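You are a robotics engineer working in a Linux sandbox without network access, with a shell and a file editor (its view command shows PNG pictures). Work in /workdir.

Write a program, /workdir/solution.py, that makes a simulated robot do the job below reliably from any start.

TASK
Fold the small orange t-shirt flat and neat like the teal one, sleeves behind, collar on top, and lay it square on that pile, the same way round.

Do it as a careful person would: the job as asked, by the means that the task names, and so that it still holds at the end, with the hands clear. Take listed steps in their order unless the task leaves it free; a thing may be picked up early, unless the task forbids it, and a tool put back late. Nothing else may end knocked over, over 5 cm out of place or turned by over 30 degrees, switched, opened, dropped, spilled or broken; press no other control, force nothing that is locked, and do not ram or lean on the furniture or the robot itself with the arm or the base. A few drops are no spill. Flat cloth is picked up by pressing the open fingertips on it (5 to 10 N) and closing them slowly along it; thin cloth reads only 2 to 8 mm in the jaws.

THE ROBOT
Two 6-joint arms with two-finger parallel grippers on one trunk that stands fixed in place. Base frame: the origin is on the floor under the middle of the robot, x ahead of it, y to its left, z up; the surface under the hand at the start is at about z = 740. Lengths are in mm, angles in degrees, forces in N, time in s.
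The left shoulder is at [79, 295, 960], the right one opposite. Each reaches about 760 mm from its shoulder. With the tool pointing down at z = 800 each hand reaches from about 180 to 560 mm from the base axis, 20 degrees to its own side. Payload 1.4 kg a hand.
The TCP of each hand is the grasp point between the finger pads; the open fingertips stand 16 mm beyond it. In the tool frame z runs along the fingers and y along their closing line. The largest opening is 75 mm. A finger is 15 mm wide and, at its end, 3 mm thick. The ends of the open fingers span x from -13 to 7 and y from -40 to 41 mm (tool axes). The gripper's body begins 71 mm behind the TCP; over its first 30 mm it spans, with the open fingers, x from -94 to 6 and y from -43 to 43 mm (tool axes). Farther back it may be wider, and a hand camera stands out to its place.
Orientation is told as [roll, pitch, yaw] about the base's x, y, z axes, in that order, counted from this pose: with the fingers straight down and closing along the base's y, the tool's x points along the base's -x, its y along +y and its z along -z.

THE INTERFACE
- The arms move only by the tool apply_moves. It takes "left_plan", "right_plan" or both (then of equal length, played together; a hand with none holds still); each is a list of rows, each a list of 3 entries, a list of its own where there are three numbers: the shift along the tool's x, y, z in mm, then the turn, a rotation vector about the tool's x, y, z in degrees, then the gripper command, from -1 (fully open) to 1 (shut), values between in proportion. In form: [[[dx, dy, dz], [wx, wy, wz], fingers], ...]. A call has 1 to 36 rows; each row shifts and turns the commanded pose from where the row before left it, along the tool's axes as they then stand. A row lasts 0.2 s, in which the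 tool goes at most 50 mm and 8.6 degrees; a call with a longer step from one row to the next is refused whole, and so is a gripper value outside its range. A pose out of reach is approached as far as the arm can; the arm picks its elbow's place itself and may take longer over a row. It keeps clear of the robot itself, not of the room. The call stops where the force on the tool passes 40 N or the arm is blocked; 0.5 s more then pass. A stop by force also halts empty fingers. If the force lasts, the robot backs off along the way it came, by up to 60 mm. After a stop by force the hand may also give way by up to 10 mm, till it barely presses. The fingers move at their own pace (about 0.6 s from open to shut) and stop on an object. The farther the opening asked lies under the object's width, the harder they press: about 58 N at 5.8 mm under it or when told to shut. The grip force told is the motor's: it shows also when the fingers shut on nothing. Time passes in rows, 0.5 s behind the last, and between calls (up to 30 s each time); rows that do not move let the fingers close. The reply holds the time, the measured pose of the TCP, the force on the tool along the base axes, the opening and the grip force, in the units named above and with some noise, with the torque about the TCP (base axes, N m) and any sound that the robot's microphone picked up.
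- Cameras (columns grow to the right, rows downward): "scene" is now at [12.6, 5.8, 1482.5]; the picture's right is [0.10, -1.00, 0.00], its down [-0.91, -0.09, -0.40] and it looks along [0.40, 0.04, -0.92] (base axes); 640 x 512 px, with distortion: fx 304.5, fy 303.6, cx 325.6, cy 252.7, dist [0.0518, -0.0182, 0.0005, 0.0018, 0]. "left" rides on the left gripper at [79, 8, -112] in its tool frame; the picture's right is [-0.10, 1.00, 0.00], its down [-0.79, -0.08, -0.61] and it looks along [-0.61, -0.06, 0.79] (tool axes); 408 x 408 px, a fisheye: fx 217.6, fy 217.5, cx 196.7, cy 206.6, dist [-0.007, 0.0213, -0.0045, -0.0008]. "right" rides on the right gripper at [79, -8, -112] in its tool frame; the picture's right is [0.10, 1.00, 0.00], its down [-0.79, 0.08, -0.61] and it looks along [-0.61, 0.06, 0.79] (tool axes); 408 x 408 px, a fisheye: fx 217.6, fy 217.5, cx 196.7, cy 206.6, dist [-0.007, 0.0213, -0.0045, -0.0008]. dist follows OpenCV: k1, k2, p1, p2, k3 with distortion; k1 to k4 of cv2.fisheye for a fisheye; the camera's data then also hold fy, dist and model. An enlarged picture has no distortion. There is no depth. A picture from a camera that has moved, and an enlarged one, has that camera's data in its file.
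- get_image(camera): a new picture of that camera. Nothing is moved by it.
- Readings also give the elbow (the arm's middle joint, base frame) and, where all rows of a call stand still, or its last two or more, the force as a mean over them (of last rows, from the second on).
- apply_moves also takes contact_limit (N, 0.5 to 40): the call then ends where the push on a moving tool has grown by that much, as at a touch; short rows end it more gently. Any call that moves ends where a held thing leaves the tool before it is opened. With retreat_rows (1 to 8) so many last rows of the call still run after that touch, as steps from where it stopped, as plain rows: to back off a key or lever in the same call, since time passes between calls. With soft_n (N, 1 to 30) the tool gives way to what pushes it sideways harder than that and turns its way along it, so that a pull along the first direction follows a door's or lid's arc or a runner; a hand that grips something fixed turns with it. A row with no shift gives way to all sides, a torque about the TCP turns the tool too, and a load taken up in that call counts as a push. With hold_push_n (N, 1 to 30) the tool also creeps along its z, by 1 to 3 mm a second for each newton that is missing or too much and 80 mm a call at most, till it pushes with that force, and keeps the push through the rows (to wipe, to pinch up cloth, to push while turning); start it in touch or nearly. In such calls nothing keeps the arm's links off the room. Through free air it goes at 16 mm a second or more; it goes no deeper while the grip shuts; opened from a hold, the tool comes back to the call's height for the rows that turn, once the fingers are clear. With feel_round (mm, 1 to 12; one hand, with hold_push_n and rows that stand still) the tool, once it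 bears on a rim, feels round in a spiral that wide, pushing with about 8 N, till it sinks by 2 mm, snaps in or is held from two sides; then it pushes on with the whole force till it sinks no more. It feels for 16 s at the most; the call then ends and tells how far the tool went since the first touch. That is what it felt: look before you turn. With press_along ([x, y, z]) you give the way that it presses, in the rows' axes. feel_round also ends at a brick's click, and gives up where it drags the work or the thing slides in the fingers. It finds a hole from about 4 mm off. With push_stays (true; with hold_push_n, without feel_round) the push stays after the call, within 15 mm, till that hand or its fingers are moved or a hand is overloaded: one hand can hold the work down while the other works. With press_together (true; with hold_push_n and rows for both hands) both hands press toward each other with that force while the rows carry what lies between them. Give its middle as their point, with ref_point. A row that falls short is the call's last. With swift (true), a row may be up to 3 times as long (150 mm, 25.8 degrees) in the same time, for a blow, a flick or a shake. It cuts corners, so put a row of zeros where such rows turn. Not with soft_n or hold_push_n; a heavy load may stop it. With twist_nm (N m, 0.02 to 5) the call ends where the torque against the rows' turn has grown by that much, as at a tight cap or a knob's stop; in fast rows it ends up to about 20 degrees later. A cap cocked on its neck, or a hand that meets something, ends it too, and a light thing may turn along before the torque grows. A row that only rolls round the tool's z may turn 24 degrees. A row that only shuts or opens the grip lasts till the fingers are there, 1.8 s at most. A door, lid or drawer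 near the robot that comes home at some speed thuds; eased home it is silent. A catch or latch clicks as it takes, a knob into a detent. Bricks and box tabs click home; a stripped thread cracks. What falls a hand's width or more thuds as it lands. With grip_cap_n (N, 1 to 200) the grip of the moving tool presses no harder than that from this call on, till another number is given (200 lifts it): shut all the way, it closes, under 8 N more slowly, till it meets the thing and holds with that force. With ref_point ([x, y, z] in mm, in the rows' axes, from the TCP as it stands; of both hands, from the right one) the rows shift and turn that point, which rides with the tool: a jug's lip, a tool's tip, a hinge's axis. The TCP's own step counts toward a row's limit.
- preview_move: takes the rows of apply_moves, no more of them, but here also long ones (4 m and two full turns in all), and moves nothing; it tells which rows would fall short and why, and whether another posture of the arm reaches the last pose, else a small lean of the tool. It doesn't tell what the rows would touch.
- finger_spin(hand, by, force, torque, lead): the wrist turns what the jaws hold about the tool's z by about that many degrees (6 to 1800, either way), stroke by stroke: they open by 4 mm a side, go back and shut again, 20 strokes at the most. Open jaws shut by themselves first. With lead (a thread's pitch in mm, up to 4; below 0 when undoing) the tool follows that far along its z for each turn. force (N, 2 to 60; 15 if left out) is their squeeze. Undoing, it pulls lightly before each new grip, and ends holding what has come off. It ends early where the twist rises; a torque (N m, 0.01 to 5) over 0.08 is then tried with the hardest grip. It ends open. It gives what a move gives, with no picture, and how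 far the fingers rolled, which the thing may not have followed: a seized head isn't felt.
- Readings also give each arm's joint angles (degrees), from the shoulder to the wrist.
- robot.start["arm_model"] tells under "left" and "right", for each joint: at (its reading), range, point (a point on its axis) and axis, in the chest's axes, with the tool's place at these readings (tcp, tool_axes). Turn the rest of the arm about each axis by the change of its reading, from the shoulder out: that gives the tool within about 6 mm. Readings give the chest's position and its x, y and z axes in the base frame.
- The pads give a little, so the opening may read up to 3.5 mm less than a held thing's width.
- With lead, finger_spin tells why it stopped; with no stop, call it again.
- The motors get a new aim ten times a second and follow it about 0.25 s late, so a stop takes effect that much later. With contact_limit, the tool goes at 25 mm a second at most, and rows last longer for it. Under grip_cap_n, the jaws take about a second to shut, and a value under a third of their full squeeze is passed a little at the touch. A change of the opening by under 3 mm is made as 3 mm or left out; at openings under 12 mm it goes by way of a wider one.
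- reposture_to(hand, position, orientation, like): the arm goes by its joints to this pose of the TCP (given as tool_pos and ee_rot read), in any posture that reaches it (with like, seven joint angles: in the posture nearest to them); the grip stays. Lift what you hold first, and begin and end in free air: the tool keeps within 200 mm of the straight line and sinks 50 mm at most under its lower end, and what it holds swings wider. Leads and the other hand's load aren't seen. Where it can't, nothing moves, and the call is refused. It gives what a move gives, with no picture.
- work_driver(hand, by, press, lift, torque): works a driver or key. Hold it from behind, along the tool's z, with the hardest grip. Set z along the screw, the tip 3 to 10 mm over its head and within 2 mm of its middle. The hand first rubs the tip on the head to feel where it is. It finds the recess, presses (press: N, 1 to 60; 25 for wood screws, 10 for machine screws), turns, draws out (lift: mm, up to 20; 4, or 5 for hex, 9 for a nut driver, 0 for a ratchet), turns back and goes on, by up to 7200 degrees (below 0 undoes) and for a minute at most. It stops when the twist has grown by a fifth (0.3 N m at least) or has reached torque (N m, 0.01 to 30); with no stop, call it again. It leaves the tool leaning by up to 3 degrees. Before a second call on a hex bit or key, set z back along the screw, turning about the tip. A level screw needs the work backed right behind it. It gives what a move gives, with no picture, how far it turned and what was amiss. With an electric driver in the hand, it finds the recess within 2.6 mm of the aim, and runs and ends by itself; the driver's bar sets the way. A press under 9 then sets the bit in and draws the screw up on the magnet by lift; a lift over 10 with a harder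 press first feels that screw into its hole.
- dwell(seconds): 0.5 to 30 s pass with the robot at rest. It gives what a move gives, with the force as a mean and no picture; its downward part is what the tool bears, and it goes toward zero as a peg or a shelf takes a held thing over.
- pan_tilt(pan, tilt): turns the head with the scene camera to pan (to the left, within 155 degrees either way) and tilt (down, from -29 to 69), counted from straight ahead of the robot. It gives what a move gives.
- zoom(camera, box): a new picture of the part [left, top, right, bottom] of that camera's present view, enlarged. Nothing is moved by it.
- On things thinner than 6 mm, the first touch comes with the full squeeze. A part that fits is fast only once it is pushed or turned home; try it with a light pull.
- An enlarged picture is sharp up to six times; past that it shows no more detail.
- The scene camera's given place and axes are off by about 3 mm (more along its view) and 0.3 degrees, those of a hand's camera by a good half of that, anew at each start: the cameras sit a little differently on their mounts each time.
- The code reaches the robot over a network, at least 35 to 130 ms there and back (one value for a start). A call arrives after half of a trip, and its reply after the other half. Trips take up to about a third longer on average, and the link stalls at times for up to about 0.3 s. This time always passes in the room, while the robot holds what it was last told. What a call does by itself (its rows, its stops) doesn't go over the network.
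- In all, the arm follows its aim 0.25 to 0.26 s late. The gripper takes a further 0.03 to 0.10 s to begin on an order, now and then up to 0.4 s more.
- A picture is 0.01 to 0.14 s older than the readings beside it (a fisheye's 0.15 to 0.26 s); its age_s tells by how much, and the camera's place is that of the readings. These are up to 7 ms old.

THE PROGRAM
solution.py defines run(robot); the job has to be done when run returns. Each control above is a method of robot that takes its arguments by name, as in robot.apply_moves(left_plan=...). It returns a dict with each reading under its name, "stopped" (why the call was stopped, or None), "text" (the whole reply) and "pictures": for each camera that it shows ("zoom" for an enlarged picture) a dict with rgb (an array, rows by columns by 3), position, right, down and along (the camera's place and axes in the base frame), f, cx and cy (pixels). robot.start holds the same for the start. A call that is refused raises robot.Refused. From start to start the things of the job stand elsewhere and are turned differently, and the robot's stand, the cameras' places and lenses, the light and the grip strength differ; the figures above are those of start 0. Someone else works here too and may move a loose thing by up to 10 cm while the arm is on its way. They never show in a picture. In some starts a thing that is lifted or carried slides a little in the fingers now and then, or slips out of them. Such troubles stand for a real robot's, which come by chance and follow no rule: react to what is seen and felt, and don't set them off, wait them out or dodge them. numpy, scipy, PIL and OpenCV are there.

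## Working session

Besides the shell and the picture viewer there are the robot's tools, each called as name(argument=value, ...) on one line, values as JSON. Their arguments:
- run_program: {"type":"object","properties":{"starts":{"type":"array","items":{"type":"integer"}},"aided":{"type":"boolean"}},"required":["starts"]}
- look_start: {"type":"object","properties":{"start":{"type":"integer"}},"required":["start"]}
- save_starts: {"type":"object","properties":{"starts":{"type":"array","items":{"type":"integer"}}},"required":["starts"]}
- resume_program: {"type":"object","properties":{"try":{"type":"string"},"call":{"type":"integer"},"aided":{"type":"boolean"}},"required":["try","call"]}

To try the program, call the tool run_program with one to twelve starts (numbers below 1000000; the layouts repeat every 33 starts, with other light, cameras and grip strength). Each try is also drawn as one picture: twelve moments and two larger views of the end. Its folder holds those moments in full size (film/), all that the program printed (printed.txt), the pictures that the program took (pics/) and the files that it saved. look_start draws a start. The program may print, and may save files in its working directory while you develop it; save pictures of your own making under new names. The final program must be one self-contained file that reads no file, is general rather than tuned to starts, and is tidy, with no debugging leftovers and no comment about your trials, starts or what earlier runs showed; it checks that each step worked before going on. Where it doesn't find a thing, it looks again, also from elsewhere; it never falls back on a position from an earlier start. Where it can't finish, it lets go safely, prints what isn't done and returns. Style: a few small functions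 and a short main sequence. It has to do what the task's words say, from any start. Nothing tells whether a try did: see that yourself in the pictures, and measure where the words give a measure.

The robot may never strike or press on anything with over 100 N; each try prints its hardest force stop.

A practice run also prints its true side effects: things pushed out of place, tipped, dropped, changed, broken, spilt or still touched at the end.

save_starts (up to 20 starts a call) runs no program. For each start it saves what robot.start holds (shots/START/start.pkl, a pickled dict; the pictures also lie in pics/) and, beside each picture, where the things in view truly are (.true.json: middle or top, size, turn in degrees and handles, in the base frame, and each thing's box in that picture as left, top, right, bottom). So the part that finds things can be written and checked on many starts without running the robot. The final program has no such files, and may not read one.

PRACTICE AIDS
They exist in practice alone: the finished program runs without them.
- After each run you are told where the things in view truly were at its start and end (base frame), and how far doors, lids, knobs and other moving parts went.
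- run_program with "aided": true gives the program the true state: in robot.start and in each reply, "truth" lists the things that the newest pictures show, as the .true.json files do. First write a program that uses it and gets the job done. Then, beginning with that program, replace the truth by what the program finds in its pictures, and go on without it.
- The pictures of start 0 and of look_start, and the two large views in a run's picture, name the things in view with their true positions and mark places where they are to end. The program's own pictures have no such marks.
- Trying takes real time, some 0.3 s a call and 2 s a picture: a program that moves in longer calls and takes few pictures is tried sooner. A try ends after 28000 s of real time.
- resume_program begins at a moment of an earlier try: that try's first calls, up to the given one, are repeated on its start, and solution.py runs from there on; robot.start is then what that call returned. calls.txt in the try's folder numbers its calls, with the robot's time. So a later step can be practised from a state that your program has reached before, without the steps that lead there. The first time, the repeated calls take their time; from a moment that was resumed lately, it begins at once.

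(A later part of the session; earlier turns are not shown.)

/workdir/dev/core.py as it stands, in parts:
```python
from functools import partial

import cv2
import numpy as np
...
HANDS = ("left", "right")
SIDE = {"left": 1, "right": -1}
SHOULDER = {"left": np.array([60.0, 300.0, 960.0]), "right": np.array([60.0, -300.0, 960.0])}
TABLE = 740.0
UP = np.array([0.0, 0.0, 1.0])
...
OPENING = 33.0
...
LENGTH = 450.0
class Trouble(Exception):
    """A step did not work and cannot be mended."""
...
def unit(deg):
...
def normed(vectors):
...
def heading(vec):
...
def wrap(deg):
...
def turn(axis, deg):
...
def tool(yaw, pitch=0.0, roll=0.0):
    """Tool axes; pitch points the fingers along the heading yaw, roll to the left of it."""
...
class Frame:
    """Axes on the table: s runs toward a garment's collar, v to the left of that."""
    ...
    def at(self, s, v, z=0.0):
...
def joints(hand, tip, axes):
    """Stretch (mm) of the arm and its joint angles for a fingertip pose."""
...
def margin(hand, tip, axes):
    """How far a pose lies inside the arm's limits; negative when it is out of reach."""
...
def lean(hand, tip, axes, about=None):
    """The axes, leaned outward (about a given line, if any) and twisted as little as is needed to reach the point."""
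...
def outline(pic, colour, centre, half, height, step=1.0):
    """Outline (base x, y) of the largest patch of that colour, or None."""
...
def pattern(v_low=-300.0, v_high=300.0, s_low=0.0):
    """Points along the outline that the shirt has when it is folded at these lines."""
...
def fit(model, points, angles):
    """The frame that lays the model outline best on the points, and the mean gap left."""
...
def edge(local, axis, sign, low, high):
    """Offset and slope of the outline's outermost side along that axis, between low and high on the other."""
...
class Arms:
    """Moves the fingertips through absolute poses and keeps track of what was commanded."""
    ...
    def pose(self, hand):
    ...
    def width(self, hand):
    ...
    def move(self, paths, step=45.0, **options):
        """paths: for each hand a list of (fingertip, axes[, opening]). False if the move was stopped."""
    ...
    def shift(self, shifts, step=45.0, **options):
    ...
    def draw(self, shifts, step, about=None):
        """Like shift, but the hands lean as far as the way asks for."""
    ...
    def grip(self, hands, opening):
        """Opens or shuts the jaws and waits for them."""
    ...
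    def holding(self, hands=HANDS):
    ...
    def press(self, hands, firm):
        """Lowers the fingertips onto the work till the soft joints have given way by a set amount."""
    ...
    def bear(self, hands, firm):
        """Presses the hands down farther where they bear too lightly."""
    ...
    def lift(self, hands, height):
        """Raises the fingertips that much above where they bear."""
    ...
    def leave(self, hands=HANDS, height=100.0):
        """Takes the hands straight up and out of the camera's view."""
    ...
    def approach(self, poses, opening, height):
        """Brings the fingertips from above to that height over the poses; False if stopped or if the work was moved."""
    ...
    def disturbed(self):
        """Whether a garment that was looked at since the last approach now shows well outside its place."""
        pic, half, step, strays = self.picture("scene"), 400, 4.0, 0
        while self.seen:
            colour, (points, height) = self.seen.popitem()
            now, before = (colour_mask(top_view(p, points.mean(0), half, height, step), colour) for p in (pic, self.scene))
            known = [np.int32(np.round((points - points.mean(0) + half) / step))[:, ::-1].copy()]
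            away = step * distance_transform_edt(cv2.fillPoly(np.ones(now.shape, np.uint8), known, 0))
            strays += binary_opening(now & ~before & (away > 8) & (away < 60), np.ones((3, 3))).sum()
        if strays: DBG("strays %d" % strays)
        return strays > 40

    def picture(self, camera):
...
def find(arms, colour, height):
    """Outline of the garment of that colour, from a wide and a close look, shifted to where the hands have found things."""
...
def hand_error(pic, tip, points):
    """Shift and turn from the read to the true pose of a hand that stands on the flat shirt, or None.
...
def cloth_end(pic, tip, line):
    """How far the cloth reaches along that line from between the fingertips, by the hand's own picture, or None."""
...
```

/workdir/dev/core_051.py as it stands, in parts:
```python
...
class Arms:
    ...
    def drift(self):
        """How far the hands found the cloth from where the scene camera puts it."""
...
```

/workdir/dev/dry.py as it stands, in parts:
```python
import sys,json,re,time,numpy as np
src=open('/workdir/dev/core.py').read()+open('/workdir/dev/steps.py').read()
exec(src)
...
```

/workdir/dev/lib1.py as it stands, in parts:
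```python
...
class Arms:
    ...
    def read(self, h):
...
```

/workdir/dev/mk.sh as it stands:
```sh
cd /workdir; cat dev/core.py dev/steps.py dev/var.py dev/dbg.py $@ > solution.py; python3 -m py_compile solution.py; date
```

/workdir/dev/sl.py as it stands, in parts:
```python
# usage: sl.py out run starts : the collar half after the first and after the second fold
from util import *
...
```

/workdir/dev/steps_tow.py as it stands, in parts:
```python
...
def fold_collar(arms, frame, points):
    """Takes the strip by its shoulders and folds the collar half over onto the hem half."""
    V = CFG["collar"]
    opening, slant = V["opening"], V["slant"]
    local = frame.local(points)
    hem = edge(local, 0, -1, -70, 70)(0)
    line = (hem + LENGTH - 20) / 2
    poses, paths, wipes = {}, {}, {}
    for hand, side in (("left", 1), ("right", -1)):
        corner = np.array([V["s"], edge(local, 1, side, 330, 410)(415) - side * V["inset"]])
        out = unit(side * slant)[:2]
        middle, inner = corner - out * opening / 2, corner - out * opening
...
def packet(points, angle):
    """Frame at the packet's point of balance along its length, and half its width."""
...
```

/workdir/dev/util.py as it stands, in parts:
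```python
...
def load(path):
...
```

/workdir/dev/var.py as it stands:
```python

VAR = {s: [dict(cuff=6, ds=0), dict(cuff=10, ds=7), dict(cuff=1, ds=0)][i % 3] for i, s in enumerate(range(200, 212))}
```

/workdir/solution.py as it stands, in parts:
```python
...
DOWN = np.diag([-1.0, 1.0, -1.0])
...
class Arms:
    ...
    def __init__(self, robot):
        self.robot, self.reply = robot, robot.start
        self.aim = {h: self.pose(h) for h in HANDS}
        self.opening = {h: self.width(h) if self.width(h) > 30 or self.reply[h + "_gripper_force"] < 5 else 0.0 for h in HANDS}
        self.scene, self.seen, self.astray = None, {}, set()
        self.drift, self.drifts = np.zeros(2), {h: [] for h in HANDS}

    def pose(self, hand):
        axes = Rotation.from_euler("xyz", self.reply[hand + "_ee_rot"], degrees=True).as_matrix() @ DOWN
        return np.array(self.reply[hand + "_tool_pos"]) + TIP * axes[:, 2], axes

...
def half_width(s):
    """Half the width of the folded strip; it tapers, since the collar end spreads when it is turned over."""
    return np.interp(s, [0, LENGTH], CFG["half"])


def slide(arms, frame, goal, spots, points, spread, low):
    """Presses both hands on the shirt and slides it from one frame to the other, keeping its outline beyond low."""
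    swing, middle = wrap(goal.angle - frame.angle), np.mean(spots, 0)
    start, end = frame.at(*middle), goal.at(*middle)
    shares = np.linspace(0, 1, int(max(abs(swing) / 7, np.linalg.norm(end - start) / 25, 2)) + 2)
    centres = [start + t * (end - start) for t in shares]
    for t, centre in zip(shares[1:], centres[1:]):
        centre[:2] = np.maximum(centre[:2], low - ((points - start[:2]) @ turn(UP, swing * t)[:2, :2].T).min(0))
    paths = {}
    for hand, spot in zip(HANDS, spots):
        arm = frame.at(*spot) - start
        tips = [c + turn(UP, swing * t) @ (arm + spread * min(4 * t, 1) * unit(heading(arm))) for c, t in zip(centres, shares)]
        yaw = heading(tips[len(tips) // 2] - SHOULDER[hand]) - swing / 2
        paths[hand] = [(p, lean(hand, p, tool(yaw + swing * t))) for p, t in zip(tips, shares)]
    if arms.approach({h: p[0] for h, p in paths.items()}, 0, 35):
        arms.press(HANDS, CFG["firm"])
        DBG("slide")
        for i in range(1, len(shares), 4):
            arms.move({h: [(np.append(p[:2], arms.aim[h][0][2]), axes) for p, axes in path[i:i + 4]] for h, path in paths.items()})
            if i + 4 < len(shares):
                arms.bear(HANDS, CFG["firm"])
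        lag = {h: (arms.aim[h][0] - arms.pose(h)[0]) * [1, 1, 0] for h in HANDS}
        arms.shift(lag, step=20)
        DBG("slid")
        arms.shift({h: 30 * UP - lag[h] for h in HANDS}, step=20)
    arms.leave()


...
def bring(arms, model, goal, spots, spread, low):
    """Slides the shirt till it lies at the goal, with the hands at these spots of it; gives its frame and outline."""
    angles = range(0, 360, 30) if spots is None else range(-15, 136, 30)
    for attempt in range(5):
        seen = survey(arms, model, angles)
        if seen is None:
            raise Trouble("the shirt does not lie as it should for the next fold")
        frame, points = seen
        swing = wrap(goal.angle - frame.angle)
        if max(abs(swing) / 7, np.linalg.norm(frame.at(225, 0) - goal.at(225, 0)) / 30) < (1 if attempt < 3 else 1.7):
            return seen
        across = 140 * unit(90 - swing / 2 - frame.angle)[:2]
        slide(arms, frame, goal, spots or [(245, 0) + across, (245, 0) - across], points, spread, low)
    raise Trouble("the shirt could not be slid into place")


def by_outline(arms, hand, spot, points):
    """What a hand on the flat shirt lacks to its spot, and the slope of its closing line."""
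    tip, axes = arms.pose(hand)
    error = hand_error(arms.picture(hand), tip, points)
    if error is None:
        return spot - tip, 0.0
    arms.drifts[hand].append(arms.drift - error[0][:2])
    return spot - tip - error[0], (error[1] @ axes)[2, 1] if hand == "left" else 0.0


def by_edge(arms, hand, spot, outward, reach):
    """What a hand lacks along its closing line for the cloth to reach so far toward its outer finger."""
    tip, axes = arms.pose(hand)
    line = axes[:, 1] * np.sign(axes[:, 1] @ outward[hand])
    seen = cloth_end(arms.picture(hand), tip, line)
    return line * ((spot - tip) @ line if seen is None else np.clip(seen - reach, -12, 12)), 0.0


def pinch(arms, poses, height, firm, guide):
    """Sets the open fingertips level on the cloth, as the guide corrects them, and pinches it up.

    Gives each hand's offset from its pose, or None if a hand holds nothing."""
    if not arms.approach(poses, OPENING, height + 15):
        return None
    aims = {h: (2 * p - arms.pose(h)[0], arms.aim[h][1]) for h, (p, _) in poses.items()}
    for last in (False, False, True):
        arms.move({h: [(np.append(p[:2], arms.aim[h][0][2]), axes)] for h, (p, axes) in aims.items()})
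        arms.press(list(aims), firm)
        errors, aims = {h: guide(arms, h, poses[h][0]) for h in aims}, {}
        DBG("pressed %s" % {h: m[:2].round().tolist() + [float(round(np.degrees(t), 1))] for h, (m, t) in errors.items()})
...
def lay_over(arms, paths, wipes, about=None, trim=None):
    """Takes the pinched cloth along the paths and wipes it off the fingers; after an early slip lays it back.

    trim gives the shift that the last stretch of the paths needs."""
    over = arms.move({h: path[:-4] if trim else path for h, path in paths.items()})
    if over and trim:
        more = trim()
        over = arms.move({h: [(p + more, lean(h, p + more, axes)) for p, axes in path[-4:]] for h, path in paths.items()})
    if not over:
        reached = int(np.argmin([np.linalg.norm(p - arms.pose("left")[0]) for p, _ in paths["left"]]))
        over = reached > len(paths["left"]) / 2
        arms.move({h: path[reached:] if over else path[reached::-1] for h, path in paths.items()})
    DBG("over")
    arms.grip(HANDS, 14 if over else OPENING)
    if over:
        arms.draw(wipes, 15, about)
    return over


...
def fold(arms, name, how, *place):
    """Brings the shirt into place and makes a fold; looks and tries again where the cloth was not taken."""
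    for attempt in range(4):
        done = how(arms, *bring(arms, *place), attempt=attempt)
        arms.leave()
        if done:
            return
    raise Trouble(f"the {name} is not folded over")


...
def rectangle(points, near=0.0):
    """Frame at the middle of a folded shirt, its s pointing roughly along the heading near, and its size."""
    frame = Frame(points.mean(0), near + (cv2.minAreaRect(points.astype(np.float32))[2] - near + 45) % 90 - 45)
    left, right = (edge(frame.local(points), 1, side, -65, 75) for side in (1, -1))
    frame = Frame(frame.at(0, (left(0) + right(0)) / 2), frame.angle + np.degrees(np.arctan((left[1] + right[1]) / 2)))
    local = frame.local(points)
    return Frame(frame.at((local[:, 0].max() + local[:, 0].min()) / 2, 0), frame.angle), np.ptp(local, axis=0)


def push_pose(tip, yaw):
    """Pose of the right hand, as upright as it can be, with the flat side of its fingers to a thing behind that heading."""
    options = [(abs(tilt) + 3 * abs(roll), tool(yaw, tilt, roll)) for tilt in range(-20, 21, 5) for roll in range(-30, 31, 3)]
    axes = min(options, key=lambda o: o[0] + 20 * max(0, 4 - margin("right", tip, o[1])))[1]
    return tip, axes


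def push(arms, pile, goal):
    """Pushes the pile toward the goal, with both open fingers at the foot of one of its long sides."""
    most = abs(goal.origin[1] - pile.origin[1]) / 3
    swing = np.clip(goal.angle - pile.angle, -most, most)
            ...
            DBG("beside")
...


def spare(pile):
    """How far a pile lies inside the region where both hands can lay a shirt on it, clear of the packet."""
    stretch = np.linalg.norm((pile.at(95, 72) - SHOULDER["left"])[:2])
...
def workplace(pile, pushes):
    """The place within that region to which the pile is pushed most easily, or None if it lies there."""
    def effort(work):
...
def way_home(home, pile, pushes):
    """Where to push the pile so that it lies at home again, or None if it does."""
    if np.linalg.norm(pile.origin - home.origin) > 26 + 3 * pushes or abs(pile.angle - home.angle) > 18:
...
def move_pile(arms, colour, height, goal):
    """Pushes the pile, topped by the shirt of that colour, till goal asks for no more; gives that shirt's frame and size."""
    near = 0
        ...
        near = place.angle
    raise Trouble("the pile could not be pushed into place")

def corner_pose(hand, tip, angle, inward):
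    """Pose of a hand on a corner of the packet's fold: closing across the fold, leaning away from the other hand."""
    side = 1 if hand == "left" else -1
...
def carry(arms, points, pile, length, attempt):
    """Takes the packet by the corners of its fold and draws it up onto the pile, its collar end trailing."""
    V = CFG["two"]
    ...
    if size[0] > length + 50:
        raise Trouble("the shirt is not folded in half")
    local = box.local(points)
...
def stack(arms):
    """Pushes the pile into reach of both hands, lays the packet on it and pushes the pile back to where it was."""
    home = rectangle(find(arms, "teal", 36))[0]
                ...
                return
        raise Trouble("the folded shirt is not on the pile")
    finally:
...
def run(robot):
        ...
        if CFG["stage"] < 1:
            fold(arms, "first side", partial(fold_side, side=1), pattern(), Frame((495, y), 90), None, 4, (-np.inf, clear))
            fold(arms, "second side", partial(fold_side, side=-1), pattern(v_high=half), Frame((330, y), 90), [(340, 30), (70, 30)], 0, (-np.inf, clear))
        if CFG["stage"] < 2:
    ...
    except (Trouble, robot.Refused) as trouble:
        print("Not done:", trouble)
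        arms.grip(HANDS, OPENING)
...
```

```bash
cd /workdir/dev && cp steps.py steps_063.py && cp dbg.py dbg_063.py && cat > steps.py <<'EOF'


# ---------------------------------------------------------------- pinching

def by_outline(arms, hand, spot, points):
    """What a hand on the flat shirt lacks to its spot, and the slope of its closing line."""
    tip, axes = arms.pose(hand)
    error = hand_error(arms.picture(hand), tip, points)
    if error is None:
        return spot - tip, 0.0
    arms.drifts[hand].append(arms.drift - error[0][:2])
    return spot - tip - error[0], (error[1] @ axes)[2, 1] if hand == "left" else 0.0


def by_edge(arms, hand, spot, outward, reach):
    """What a hand lacks along its closing line for the cloth to reach so far toward its outer finger."""
    tip, axes = arms.pose(hand)
    line = axes[:, 1] * np.sign(axes[:, 1] @ outward[hand])
    seen = cloth_end(arms.picture(hand), tip, line)
    return line * ((spot - tip) @ line if seen is None else np.clip(seen - reach, -12, 12)), 0.0


def pinch(arms, poses, height, firm, guide):
    """Sets the open fingertips level on the cloth, as the guide corrects them, and pinches it up.

    Gives each hand's offset from its pose, or None if a hand holds nothing."""
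    if not arms.approach(poses, OPENING, height + 15):
        return None
    aims = {h: (2 * p - arms.pose(h)[0], arms.aim[h][1]) for h, (p, _) in poses.items()}
    for last in (False, False, True):
        arms.move({h: [(np.append(p[:2], arms.aim[h][0][2]), axes)] for h, (p, axes) in aims.items()})
        arms.press(list(aims), firm)
        errors, aims = {h: guide(arms, h, poses[h][0]) for h in aims}, {}
        for hand, (miss, slope) in errors.items():
            tip, axes = arms.aim[hand]
            if not last and (np.linalg.norm(miss[:2]) > 3.5 or abs(slope) > 0.022):
                aims[hand] = (tip + miss, turn(np.cross(UP, axes[:, 1]), np.degrees(slope)) @ axes)
        if not aims:
            break
        arms.lift(aims, height)
    offsets = {h: (arms.pose(h)[0] - p) * [1, 1, 0] for h, (p, _) in poses.items()}
    for hand in HANDS:
        arms.grip([hand], 0)
        if not arms.holding([hand]):
            break
    else:
        arms.lift(HANDS, 14)
    if arms.holding():
        return offsets
    arms.grip(HANDS, OPENING)


def progress(arms, paths):
    """Index of the point of the paths at which the hands stand."""
    return int(np.argmin([np.linalg.norm(p - arms.pose("left")[0]) for p, _ in paths["left"]]))


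def follow(arms, paths, step=45.0):
    """Takes the pinched cloth along the paths, going on after a stop; False if it slipped from a hand."""
    if not arms.move(paths, step) and arms.reply["stopped"] and arms.holding():
        arms.move({h: path[progress(arms, paths):] for h, path in paths.items()}, step)
    return arms.holding()


# ---------------------------------------------------------------- folding

def half_width(s):
    """Half the width of the folded strip; it tapers, since the collar end spreads when it is turned over."""
    return np.interp(s, [0, LENGTH], [86, 82])


def slide(arms, frame, goal, spots, points, spread, low):
    """Presses both hands on the shirt and slides it from one frame to the other, keeping its outline beyond low."""
    swing, middle = wrap(goal.angle - frame.angle), np.mean(spots, 0)
    start, end = frame.at(*middle), goal.at(*middle)
    shares = np.linspace(0, 1, int(max(abs(swing) / 7, np.linalg.norm(end - start) / 25, 2)) + 2)
    centres = [start + t * (end - start) for t in shares]
    for t, centre in zip(shares[1:], centres[1:]):
        centre[:2] = np.maximum(centre[:2], low - ((points - start[:2]) @ turn(UP, swing * t)[:2, :2].T).min(0))
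    paths = {}
    for hand, spot in zip(HANDS, spots):
        arm = frame.at(*spot) - start
        tips = [c + turn(UP, swing * t) @ (arm + spread * min(4 * t, 1) * normed(arm)) for c, t in zip(centres, shares)]
        yaw = heading(tips[len(tips) // 2] - SHOULDER[hand]) - swing / 2
        paths[hand] = [(p, lean(hand, p, tool(yaw + swing * t))) for p, t in zip(tips, shares)]
    if arms.approach({h: path[0] for h, path in paths.items()}, 0, 35):
        arms.press(HANDS, 0.8)
        for i in range(1, len(shares), 4):
            arms.move({h: [(np.append(p[:2], arms.aim[h][0][2]), axes) for p, axes in paths[h][i:i + 4]] for h in HANDS})
            if i + 4 < len(shares):
                arms.bear(HANDS, 0.8)
        lag = {h: (arms.aim[h][0] - arms.pose(h)[0]) * [1, 1, 0] for h in HANDS}
        arms.shift(lag, step=20)
        arms.shift({h: 30 * UP - lag[h] for h in HANDS}, step=20)
    arms.leave()


def survey(arms, model):
    """The frame and outline of the orange shirt, which must have the shape of the model."""
    points = find(arms, "orange", 3 if np.ptp(model[:, 1]) > 250 else 7)
    frame, gap = fit(model, points, range(0, 360, 30) if np.ptp(model[:, 1]) > 450 else range(-15, 136, 30))
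    if gap > 13:
        raise Trouble("the shirt does not lie as it should for the next fold")
    return frame, points


def bring(arms, model, goal, spots, spread, low):
    """Slides the shirt till it lies at the goal, with the hands at these spots of it; gives its frame and outline."""
    for attempt in range(5):
        frame, points = survey(arms, model)
        swing = wrap(goal.angle - frame.angle)
        off = max(abs(swing) / 7, np.linalg.norm(frame.at(LENGTH / 2, 0) - goal.at(LENGTH / 2, 0)) / 30)
        if off < (1 if attempt < 3 else 1.7):
            return frame, points
        across = 140 * unit(90 - swing / 2 - frame.angle)[:2]
        slide(arms, frame, goal, spots or [(245, 0) + across, (245, 0) - across], points, spread, low)
    raise Trouble("the shirt could not be slid into place")


def lay_over(arms, paths, wipes, about=None, mend=None):
    """Takes the pinched cloth along the paths and wipes it off the fingers; after an early slip lays it back.

    mend, if given, corrects the last stretch of the paths."""
    held = follow(arms, {h: path[:-4] if mend else path for h, path in paths.items()})
    if held and mend:
        follow(arms, mend({h: path[-5:] for h, path in paths.items()}))
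    reached = progress(arms, paths)
    over = held or reached > len(paths["left"]) / 2
    if not held:
        arms.move({h: path[reached:] if over else path[reached::-1] for h, path in paths.items()})
    arms.grip(HANDS, 14 if over else OPENING)
    if over:
        arms.draw(wipes, 15, about)
    return over


def fold_side(arms, frame, points, side, attempt):
    """Folds one side over with its sleeve, a hand at the cuff and a hand at the hem."""
    local = frame.local(points)
    seam = side * edge(local, 1, side, 15, 90)(14)
    hem = edge(local, 0, -1, *sorted((side * 110, side * 155)))(side * 150)
    depth = np.max(side * local[:, 1]) - 5
    cuff = local[side * local[:, 1] > depth, 0]
    spots = {"left": ((cuff.min() + cuff.max()) / 2, depth), "right": (hem + 14, seam - HEM_INSET)}
    poses, paths = {}, {}
    for hand, (s, v) in spots.items():
        line = half_width(s) + 6 if side > 0 else 2 * half_width(s) - edge(local, 1, 1, 20, 400)(s)
        start = frame.at(s, side * (v - OPENING / 2))
        end = frame.at(s, side * (2 * (line + 7) - v + OPENING), 18 if side < 0 and hand == "left" else 14)
        tips = [start + (end - start) * (1 - np.cos(a)) / 2 + UP * (0.7 * (v - OPENING - line) * np.sin(a) + 8 * (0 < a < 2))
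                for a in np.linspace(0, np.pi, 13)]
        axes = max((tool(frame.angle + a) for a in (0, 180)), key=lambda o: min(margin(hand, p, o) for p in tips))
        poses[hand], *paths[hand] = [(p + 3 * axes[:, 0], axes) for p in tips]
    offsets = pinch(arms, poses, 16, 1.1 + 0.12 * attempt, partial(by_outline, points=points))
    if offsets is None:
        return False
    paths = {h: [(p + offsets[h], lean(h, p + offsets[h], axes, frame.s)) for p, axes in paths[h]] for h in HANDS}
    return lay_over(arms, paths, {"left": -side * 60 * frame.v, "right": -side * 25 * frame.v}, frame.s)


def onto_hem(arms, frame, paths):
    """The rest of the paths, turned and shifted to lay the collar evenly on the hem half as that now lies."""
    points = find(arms, "orange", 8)
    hem = edge(frame.local(points), 0, -1, -45, 45)
    swing = np.clip(-np.degrees(np.arctan(hem[1])), -20, 20)
    lower = Frame(frame.at(hem(0), 0), frame.angle + swing)
    local, spin = lower.local(points), turn(UP, swing)
    middle = np.mean([edge(local, 1, side, 10, 40)(25) for side in (1, -1)])
    now, end = (np.mean([path[i][0] for path in paths.values()], 0) for i in (0, -1))
    slack = np.clip(2 * (local[:, 0].max() - LOWER_HALF), -8, 25)
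    goal = lower.at(lower.local(now)[0] + (end - now) @ frame.s - slack, np.clip(middle, -25, 25), end[2] - TABLE)
    return {h: [(goal + spin @ (p - end), spin @ axes) for p, axes in path[1:]] for h, path in paths.items()}


def fold_collar(arms, frame, points, attempt):
    """Takes the strip by its shoulders and folds the collar half over onto the hem half.

    On the way it swings to the left, so that the sleeve hanging under it comes down inside the packet."""
    local = frame.local(points)
    line = (edge(local, 0, -1, -70, 70)(0) + LENGTH - 20) / 2
    poses, paths, wipes, outward = {}, {}, {}, {}
    for hand, side in SIDE.items():
        out = unit(side * 50)[:2]
        inner = np.array([LENGTH - 23, edge(local, 1, side, 330, 410)(415)]) - out * (OPENING + 1)
        start, end = frame.at(*inner + out * OPENING / 2), frame.at(2 * line - inner[0] + SHORT, inner[1] + side * 8, 26)
        path = []
        for t in np.linspace(0, 1, 21):
            p = start + (end - start) * (1 - np.cos(np.pi * t)) / 2 + UP * 0.8 * (inner[0] - line) * np.sin(np.pi * t)
            p = p + frame.v * np.interp(t, [0, 0.45, 0.7, 1], [0, SKEW, SKEW, 0])
            yaw = frame.angle - side * np.interp(t, [0, 0.5, 1], [40, 90, 110])
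            towards = frame.angle - side * np.interp(t, [0, 0.4], [40, 90])
            axes = turn(unit(towards - 90), 34) @ tool(yaw)
            axes = lean(hand, p, axes, None if t else axes[:, 1])
            path.append((p + 3 * axes[:, 0], axes))
        (tip, axes), *paths[hand] = path
        poses[hand] = (tip - 9 * frame.s + side * 3 * frame.v, axes)
        wipes[hand], outward[hand] = -40 * unit(frame.angle - side * 35), unit(frame.angle + side * 50)
    if pinch(arms, poses, 22, 0.9, partial(by_edge, outward=outward, reach=16 + 2 * attempt)) is None:
        return False
    return lay_over(arms, paths, wipes, mend=partial(onto_hem, arms, frame))


def fold(arms, name, how, **place):
    """Brings the shirt into place and makes a fold; looks and tries again where the cloth was not taken."""
    for attempt in range(4):
        done = how(arms, *bring(arms, **place), attempt=attempt)
        arms.leave()
        if done:
            return
    raise Trouble(f"the {name} is not folded over")


def fold_shirt(arms):
    """Folds both sides onto the back and then the collar half onto the hem half, clear of the pile."""
    clear = find(arms, "teal", 36)[:, 1].max() + 30
    y, half = max(-175, clear + 20), half_width(LENGTH / 2)
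    fold(arms, "first side", partial(fold_side, side=1),
         model=pattern(), goal=Frame((495, y), 90), spots=None, spread=4, low=(-np.inf, clear))
    fold(arms, "second side", partial(fold_side, side=-1),
         model=pattern(v_high=half), goal=Frame((330, y), 90), spots=[(340, 30), (70, 30)], spread=0, low=(-np.inf, clear))
    fold(arms, "collar half", fold_collar,
         model=pattern(-half, half), goal=Frame((226, 10), -2), spots=[(380, 0), (50, 0)], spread=2, low=(215, clear))


# ---------------------------------------------------------------- stacking

def rectangle(points, near=0.0):
    """Frame at the middle of a folded shirt, its s pointing roughly along the heading near, and its size."""
    frame = Frame(points.mean(0), near + (cv2.minAreaRect(points.astype(np.float32))[2] - near + 45) % 90 - 45)
    left, right = (edge(frame.local(points), 1, side, -65, 75) for side in (1, -1))
    frame = Frame(frame.at(0, (left(0) + right(0)) / 2), frame.angle + np.degrees(np.arctan((left[1] + right[1]) / 2)))
    local = frame.local(points)
    return Frame(frame.at((local[:, 0].max() + local[:, 0].min()) / 2, 0), frame.angle), np.ptp(local, axis=0)


def cheapest(hand, tip, options):
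    """Of these (cost, axes), the cheapest axes with which the hand reaches the point."""
    return min(options, key=lambda o: o[0] + 20 * max(0, 4 - margin(hand, tip, o[1])))[1]


def push_pose(tip, yaw):
    """Pose of the right hand, as upright as it can be, with the flat side of its fingers to a thing behind that heading."""
    options = [(abs(a) + 3 * abs(b), tool(yaw, a, b)) for a in range(-20, 21, 5) for b in range(-30, 31, 3)]
    return tip, cheapest("right", tip, options)


def push(arms, pile, goal):
    """Pushes the pile toward the goal, with both open fingers at the foot of one of its long sides."""
    most = abs(goal.origin[1] - pile.origin[1]) / 3
    swing = np.clip(goal.angle - pile.angle, -most, most)
    along, aside = Frame(pile.origin, pile.angle + swing / 2).local(goal.origin)
    way = np.sign(aside if abs(aside) > 15 else -400 - pile.origin[1])
    along += 0.5 * way * swing - 5
    ahead = max(abs(aside), abs(aside) / 2 + (abs(along) > 30) * min(abs(along), 60), 1)
    across = -way * np.clip(1.3 * along, -0.6 * ahead, 0.6 * ahead)
    spot = np.clip(-(across * 95 + 95 ** 2 * np.radians(swing)) / ahead, -60, 60)
    midway, path = Frame(pile.origin, pile.angle + 90 * way + swing / 2), []
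    for t, gap, z in [(0, 42, 13), (0, 16, 13)] + [(t, 0, 10) for t in np.linspace(0, 1, 7)] + [(1, 35, 22)]:
        frame = Frame(midway.at(t * ahead, t * across), pile.angle + 90 * way + t * swing)
        path.append(push_pose(frame.at(-95 - gap, spot, z), frame.angle + 180))
    opening = 11 / max(11 / 75, *(abs(axes[2, 1]) for _, axes in path))
    path = [(tip + UP * abs(axes[2, 1]) * opening / 4, axes) for tip, axes in path]
    if arms.approach({"right": path[0]}, opening, 25) and arms.move({"right": path[:2]}, step=10):
        sag = UP * np.clip((arms.aim["right"][0] - arms.pose("right")[0])[2], -12, 8)
        if arms.move({"right": [(path[2][0] + sag, path[2][1])]}, step=6):
            arms.move({"right": [(tip + sag, axes) for tip, axes in path[3:-1]]}, step=22)
        arms.draw({"right": path[-1][0] - path[-2][0]}, 15)
    arms.leave(["right"], 150)


def spare(pile):
    """How far a pile lies inside the region where both hands can lay a shirt on it, clear of the packet."""
    stretch = np.linalg.norm((pile.at(95, 72) - SHOULDER["left"])[:2])
    twist = pile.angle - heading(pile.at(-125, -72) - SHOULDER["right"])
    return min(700 - stretch, 3 * (40 - twist), pile.origin[0] - 365, -105 - max(pile.at(s, 95)[1] for s in (-115, 115)))


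def workplace(pile, pushes):
    """The place within that region to which the pile is pushed most easily, or None if it lies there."""
    def effort(work):
        along, aside = Frame(pile.origin, (pile.angle + work.angle) / 2).local(work.origin)
        swing, room = abs(work.angle - pile.angle), spare(work)
        hard = 20 * max(0, swing - abs(aside) / 4) + 10 * max(0, abs(along) - abs(aside) / 3)
        return abs(aside) + 4 * abs(along) + 2 * swing + hard + 15 * max(0, 22 - room) + 100 * max(0, 8 - room)

    if spare(pile) < -4 * pushes:
        places = product(range(360, 541, 10), range(-340, -199, 10), range(-16, 21, 4))
        return min((Frame((x, y), angle) for x, y, angle in places), key=effort)


def way_home(home, pile, pushes):
    """Where to push the pile so that it lies at home again, or None if it does."""
    if np.linalg.norm(pile.origin - home.origin) > 26 + 3 * pushes or abs(pile.angle - home.angle) > 18:
        return Frame(home.origin, home.angle + 0.2 * (pile.angle - home.angle))


def move_pile(arms, colour, height, goal):
    """Pushes the pile, topped by the shirt of that colour, till goal asks for no more; gives that shirt's frame and size."""
    near = 0
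    for pushes in range(7):
        frame, size = rectangle(find(arms, colour, height), near)
        place = goal(frame, pushes)
        if place is None:
            return frame, size
        push(arms, frame, place)
        near = place.angle
    raise Trouble("the pile could not be pushed into place")


def corner_pose(hand, tip, angle, inward):
    """Pose of a hand on a corner of the packet's fold: closing across the fold, leaning away from the other hand."""
    options = [(abs(a) + b + c, turn(unit(angle - 90), b) @ tool(angle - SIDE[hand] * (90 - c), inward + a))
               for a, b, c in product(range(-12, 13, 3), range(0, 31, 5), (0, 10, 20))]
    axes = cheapest(hand, tip, options)
    return tip + 3 * axes[:, 0], axes


def carry(arms, points, pile, length, attempt):
    """Takes the packet by the corners of its fold and draws it up onto the pile, its collar end trailing."""
    box, size = rectangle(points)
    if size[0] > length + 50:
        raise Trouble("the shirt is not folded in half")
    local = box.local(points)
    crease = edge(local, 0, 1, -70, 70)
    left, right = edge(local, 1, 1, 30, 95)(95) - 22, edge(local, 1, -1, 30, 95)(95) + 15
    spots = {h: box.at(crease(v) - 15, v) for h, v in zip(HANDS, (left, right))}
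    start = Frame((spots["left"] + spots["right"]) / 2, heading(spots["left"] - spots["right"]) - 90)
    end, span, high = Frame(pile.at(length / 2 - 14, 0), pile.angle), (left - right) / 2 + 3, 105

    def through(frame, way, leans):
        return follow(arms, {h: [corner_pose(h, frame.at(s, v + SIDE[h] * span, z), frame.angle, inward) for s, v, z in way]
                             for h, inward in zip(HANDS, leans)}, 20)

    poses = {h: corner_pose(h, spots[h], box.angle, inward) for h, inward in zip(HANDS, (38, 25))}
    if pinch(arms, poses, 26, 0.95, partial(by_edge, outward=dict.fromkeys(HANDS, box.s), reach=13 + 3 * attempt)) is None:
        return False
    s, v = end.local(start.at(-83, 0))
    up = [(-15, 0, 55), (-45, 0, 95), (-83, 0, high)]
    behind = [(min(s, 22 - length), min(v, span + 105), high), (min(s, -length), 0, high)]
    onto = [(-160, 0, high), (-100, 0, high), (-35, 0, high), (-17, 0, 81), (-5, 0, 57), (0, 0, 58)]
    laid = through(start, up, (38, 25)) and through(end, behind, (48, 18)) and through(end, onto, (48, 18))
    if not laid:
        arms.draw({h: 70 * end.s + UP * (TABLE + 60 - arms.aim[h][0][2]) for h in HANDS}, 20)
    arms.grip(HANDS, 24)
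    arms.draw({h: SIDE[h] * 35 * end.v + 12 * end.s + 12 * UP for h in HANDS}, 12)
    return laid


def check(arms, pile, size):
    """Measures the laid shirt against the one under it and tells what is amiss; gives its frame."""
    points = find(arms, "orange", 60)
    box, own = rectangle(points, pile.angle)
    local = pile.local(points)
    off = np.abs([local.min(0) + size / 2, local.max(0) - size / 2, own - size]).max()
    if off > 25:
        print(f"Not done: the shirt is on the pile, but its size or an edge is {off:.0f} mm off")
    return box


def stack(arms):
    """Pushes the pile into reach of both hands, lays the packet on it and pushes the pile back to where it was."""
    top = ("teal", 36)
    home = rectangle(find(arms, *top))[0]
    try:
        for attempt in range(4):
            pile, size = move_pile(arms, *top, workplace)
            laid = carry(arms, find(arms, "orange", 14), pile, size[0], attempt)
            arms.leave(height=170)
            if laid:
                top, box = ("orange", 60), check(arms, pile, size)
                home = Frame(home.at(*pile.local(box.origin)), home.angle + np.clip(box.angle - pile.angle, -8, 8))
                return
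        raise Trouble("the folded shirt is not on the pile")
    finally:
        move_pile(arms, *top, partial(way_home, home))


def run(robot):
    arms = Arms(robot)
    try:
        robot.pan_tilt(pan=-5, tilt=62)
        arms.leave(height=220)
        fold_shirt(arms)
        stack(arms)
    except (Trouble, robot.Refused) as trouble:
        print("Not done:", trouble)
        arms.grip(HANDS, OPENING)
        arms.leave()
EOF
python3 - <<'EOF'
c=open('/workdir/dev/core.py').read()
c=c.replace('from functools import partial\n','from functools import partial\nfrom itertools import product\n')
c=c.replace('''        if strays: DBG("strays %d" % strays)\n''','')
open('/workdir/dev/core.py','w').write(c)
EOF
cat > dbg.py <<'EOF'


# ---- development hooks
import time, builtins, re, os
HEM_INSET, LOWER_HALF, SHORT, SKEW, STAGE, STOP = 4, 208, 22, 35, 0, 0
_log = open("log.txt", "w")
def print(*a, **k):
    builtins.print(*a, file=_log, flush=True, **k)
_A = []
def DBG(tag):
    A = _A[0]; r = A.reply
    s = "%s t=%.0f/0" % (tag, r["t"])
    for h in HANDS:
        p, R = A.pose(h)
        if np.linalg.norm(p - A.PARK[h][0]) < 30: continue
        s += " | %s %s e%s F%s w%s" % (h[0], np.round(p).astype(int), np.round(p - A.aim[h][0]).astype(int), np.round(r[h + "_wrist_force"]).astype(int), r[h + "_grip_width"])
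    print(s)
def hook(name, owner=None):
    def put(new):
        old = getattr(owner, name) if owner else globals()[name]
        f = lambda *a, **k: new(old, *a, **k)
        setattr(owner, name, f) if owner else globals().update({name: f})
    return put
@hook("__init__", Arms)
def _(old, self, robot):
    old(self, robot); _A.append(self)
    v = VAR.get("run%d" % int(re.findall(r"(\d+)_start", os.getcwd())[-1]), VAR.get(int(re.findall(r"start(\d+)", os.getcwd())[-1]), {}))
    print(v); globals().update(v)
    if "drift" in v: self.drifts = {h: [np.array(v["drift"])] for h in HANDS}
@hook("fit")
def _(old, model, points, angles):
    frame, gap = old(model, points, angles); local = frame.local(points)
    try: e = "v+ %s v- %s" % (edge(local, 1, 1, 20, 240)((20, 240)).round(), edge(local, 1, -1, 20, 240)((20, 240)).round())
    except Trouble: e = ""
    print("frame", frame.origin[:2].round(), round(frame.angle, 1), "gap %.1f" % gap, e, "ext", local.min(0).round(), local.max(0).round())
    return frame, gap
@hook("pinch")
def _(old, arms, poses, height, firm, guide):
    def told(arms, h, spot):
        m, t = guide(arms, h, spot)
        DBG("pressed %s" % {h: m[:2].round().tolist() + [float(round(np.degrees(t), 1))]})
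        return m, t
    _W.clear(); r = old(arms, poses, height, firm, told)
    DBG("lifted %s" % arms.drift.round(1)) if r is not None else print("lifted failed w%s w%s" % tuple(_W[-2] if len(_W) > 1 else (-1, -1)))
    return r
_W = []
@hook("grip", Arms)
def _(old, self, hands, opening):
    if opening == 14: DBG("over")
    if opening == 24: DBG("down")
    old(self, hands, opening); _W.append([self.width(h) for h in HANDS])
@hook("onto_hem")
def _(old, arms, frame, paths):
    new = old(arms, frame, paths)
    a, b = (np.array([p[h][-1][0] for h in HANDS]) for p in (paths, new))
    print("trim", (frame.local(b.mean(0)) - frame.local(a.mean(0))).round(), "turn %.1f" % (heading(b[0] - b[1]) - heading(a[0] - a[1])))
    return new
@hook("push")
def _(old, arms, pile, goal):
    print("push", pile.origin[:2].round(), round(pile.angle, 1), "goal", goal.origin[:2].round(), round(goal.angle)); old(arms, pile, goal)
@hook("move_pile")
def _(old, arms, colour, *a):
    f, size = old(arms, colour, *a); print(colour, f.origin[:2].round(), round(f.angle, 1), size.round()); return f, size
@hook("carry")
def _(old, arms, points, *a):
    box, size = rectangle(points); print("packet", box.origin[:2].round(), round(box.angle, 1), size.round()); return old(arms, points, *a)
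@hook("check")
def _(old, arms, pile, size):
    box = old(arms, pile, size); points = arms.seen["orange"][0] + arms.drift; local = pile.local(points)
    print("LAID", pile.local(box.origin).round(), round(box.angle - pile.angle, 1), rectangle(points, pile.angle)[1].round(), local.min(0).round(), local.max(0).round())
    return box
@hook("fold")
def _(old, arms, name, *a, **k):
    if STAGE <= ("first side", "second side", "collar half").index(name): old(arms, name, *a, **k)
@hook("stack")
def _(old, arms):
    print("packet", rectangle(find(arms, "orange", 14))[1].round()) if STOP else old(arms)
@hook("disturbed", Arms)
def _(old, self):
    r = old(self)
    if r: print("strays")
    return r
@hook("move", Arms)
def _(old, self, paths, *a, **k):
    for h, path in paths.items():
        m = [margin(h, g[0], g[1]) for g in path]
        if min(m) < 0:
            g = path[int(np.argmin(m))]
            print("  !! margin", h, np.round(g[0]), np.round(joints(h, *g[:2])[0]), np.round(joints(h, *g[:2])[1]))
    ok = old(self, paths, *a, **k)
    if not ok:
        print("  stopped:", str(self.reply["stopped"])[:120], [l[:200] for l in self.reply["text"].split("\n") if "out of reach" in l]); DBG("  at")
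    elif a[:1] in ((6,), (22,)) or k.get("step") in (6, 22): DBG("beside" if 6 in (a[:1] + (k.get("step"),)) else "pushed")
    return ok
EOF
echo 'VAR = {}' > var.py; bash mk.sh; cat d2.py | head -60
```

```text
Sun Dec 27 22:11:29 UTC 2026
exec(open('dry.py').read())
print=lambda *a,**k:None
class F2(Fake):
    reply={'stopped':None}
    def pose(s,h): return s.aim[h]
for x,y,a in [(388,-277,9),(390,-300,0),(390,-250,-16),(450,-230,-4),(480,-260,20),(510,-240,16),(368,-290,5),(370,-250,-18),(420,-290,14)]:
  for pa,px in ((2,325),(14,340)):
    A=F2(); pile=Frame((x,y),a); carry(A,box(Frame((px-115,0),pa),230,180),pile,219,0); _print((x,y,a),pa,round(spare(pile)),end=' '); A.show()
    xs=[l[1][0] for l in A.log]; _print('      min x',round(min(xs)))
for n,x,y,a in json.load(open('piles_all.json')):
    p=Frame((x,y),a); w=workplace(p,0); _print(n,(x,y,a),w and (w.origin[:2].tolist(),w.angle,round(spare(w))),end=' ')
    if w: 
        A=F2(); push(A,p,w); push(A,w,way_home(p,w,-9)); A.show()
    else: _print()
```

```bash
cd /workdir/dev && cat > mock.py <<'EOF'
# runs solution.py on a perfect robot whose `find` gives made-up outlines; catches slips of the pen
import os, sys, types, numpy as np
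os.makedirs('/tmp/999_start0', exist_ok=True); os.chdir('/tmp/999_start0')
G={}; exec(open('/workdir/solution.py').read(), G); globals().update({k:v for k,v in G.items() if k!='print'})
sys.path.insert(0,'/workdir/dev'); from util import load
class Robot:
    class Refused(Exception): pass
    def __init__(s):
        s.p={'left':(np.array([377.,212,952]),DOWN),'right':(np.array([268.,-53,993]),DOWN)}; s.w={'left':75,'right':75}; s.start=s.reply(); s.n=0
    def reply(s):
        r=dict(stopped=None,text='',t=0)
        for h,(p,R) in s.p.items():
            q=p.copy(); q[2]+=max(0,742-(p+16*R[:,2])[2])
            r.update({h+'_tool_pos':q.tolist(),h+'_ee_rot':Rotation.from_matrix(R@DOWN).as_euler('xyz',degrees=True).tolist(),h+'_grip_width':s.w[h],h+'_gripper_force':0,h+'_wrist_force':[0,0,0]})
        return r
    def apply_moves(s,**k):
        s.n+=1
        for h in HANDS:
            assert 0<len(k.get(h+'_plan',[0]))<=36
            for d,w,g in k.get(h+'_plan',[]):
                assert np.linalg.norm(d)<=50 and np.linalg.norm(w)<=8.6,(d,w)
                p,R=s.p[h]; s.p[h]=(p+R@d,R@Rotation.from_rotvec(w,degrees=True).as_matrix()); s.w[h]=max(3,37.5*(1-g))
        return s.reply()
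    def pan_tilt(s,**k): return s.reply()
    def get_image(s,camera): return dict(pictures={camera:load('/workdir/runs/063_start201/pics/000_'+camera)})
def put(m,x,y,a):
    F=Frame((x,y),a); return (F.origin+m[:,:1]*F.s+m[:,1:]*F.v)[:,:2]
def box(x,y,a,L,W):
    t=np.arange(0,1,0.004); m=np.vstack([np.c_[L*(t-.5),0*t+s*W/2] for s in (1,-1)]+[np.c_[0*t+s*L/2,W*(t-.5)] for s in (1,-1)]); return put(m,x,y,a)
seq={'orange':[put(pattern(),680,70,185),put(pattern(),495,-170,92),put(pattern(v_high=84),480,-170,92),put(pattern(v_high=84),330,-170,90),put(pattern(-84,84),340,-170,88),put(pattern(-84,84),226,10,0),
  box(352,12,8,212,170),box(350,10,6,228,180),box(400,-300,8,222,190),box(400,-300,8,222,190),box(412,-410,10,222,190)],'teal':[box(413,-403,10,219,189)]*3+[box(400,-300,8,219,189)]}
def find(arms,colour,height):
    o=seq[colour].pop(0); arms.seen={}; arms.seen.setdefault(colour,(o,height)); return o
G['find']=find; G['hand_error']=lambda *a:None; G['cloth_end']=lambda *a:None; Arms.disturbed=lambda s:False
r=Robot(); G['run'](r); print(r.n,{k:len(v) for k,v in seq.items()})
if os.path.exists('log.txt'): print(''.join(l[:130].rstrip()+'\n' for l in open('log.txt') if not l.startswith('pressed')))
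EOF
python3 mock.py
```

```text
111 {'orange': 0, 'teal': 0}
{}
frame [680.  69.] -175.2 gap 0.5 v+ [165. 166.] v- [-167. -166.] ext [  -1. -258.] [450. 260.]
frame [ 494. -170.] 91.8 gap 0.5 v+ [165. 166.] v- [-167. -166.] ext [  -1. -258.] [450. 260.]
lifted [0. 0.] t=0/0 | l [246 159 756] e[0 0 0] F[0 0 0] w3 | r [ 349 -164  756] e[0 0 0] F[0 0 0] w3
over t=0/0 | l [513 168 754] e[0 0 0] F[0 0 0] w3 | r [ 425 -162  754] e[0 0 0] F[0 0 0] w3
frame [ 481. -170.] 92.1 gap 0.4 v+ [85. 84.] v- [-165. -166.] ext [   0. -259.] [451.  85.]
frame [ 331. -170.] 90.1 gap 0.4 v+ [85. 84.] v- [-165. -166.] ext [   0. -259.] [451.  85.]
lifted [0. 0.] t=0/0 | l [568 162 756] e[0 0 0] F[0 0 0] w3 | r [ 476 -159  756] e[0 0 0] F[0 0 0] w3
over t=0/0 | l [287 161 758] e[0 0 0] F[0 0 0] w3 | r [ 390 -159  754] e[0 0 0] F[0 0 0] w3
frame [ 340. -170.] 88.0 gap 0.0 v+ [84. 84.] v- [-84. -84.] ext [ -0. -84.] [450.  84.]
frame [226.  10.] 0.0 gap 0.0 v+ [84. 84.] v- [-84. -84.] ext [ -0. -84.] [450.  84.]
lifted [0. 0.] t=0/0 | l [631  85 756] e[0 0 0] F[0 0 0] w3 | r [631 -65 756] e[0 0 0] F[0 0 0] w3
trim [ -5. -10.] turn 8.0
over t=0/0 | l [260  68 764] e[0 0 0] F[0 0 0] w3 | r [279 -67 764] e[0 0 0] F[0 0 0] w3
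push [ 413. -403.] 10.0 goal [ 400. -310.] 8
beside t=0/0 | r [ 432 -496  750] e[0 0 0] F[0 0 0] w75.0
pushed t=0/0 | r [ 408 -405  750] e[0 0 0] F[0 0 0] w75.0
teal [ 400. -300.] 8.0 [219. 189.]
packet [350.  10.] 6.0 [228. 180.]
lifted [0. 0.] t=0/0 | l [441  90 756] e[0 0 0] F[0 0 0] w3 | r [457 -57 756] e[0 0 0] F[0 0 0] w3
down t=0/0 | l [ 484 -211  796] e[0 0 0] F[0 0 0] w3 | r [ 505 -363  797] e[0 0 0] F[0 0 0] w3
LAID [0. 0.] -0.0 [222. 190.] [-111.  -95.] [111.  95.]
push [ 400. -300.] 8.0 goal [ 413. -403.] 10
beside t=0/0 | r [ 395 -205  750] e[0 0 0] F[0 0 0] w75.0
pushed t=0/0 | r [ 397 -309  750] e[0 0 0] F[0 0 0] w75.0
orange [ 412. -410.] 10.0 [222. 190.]
```

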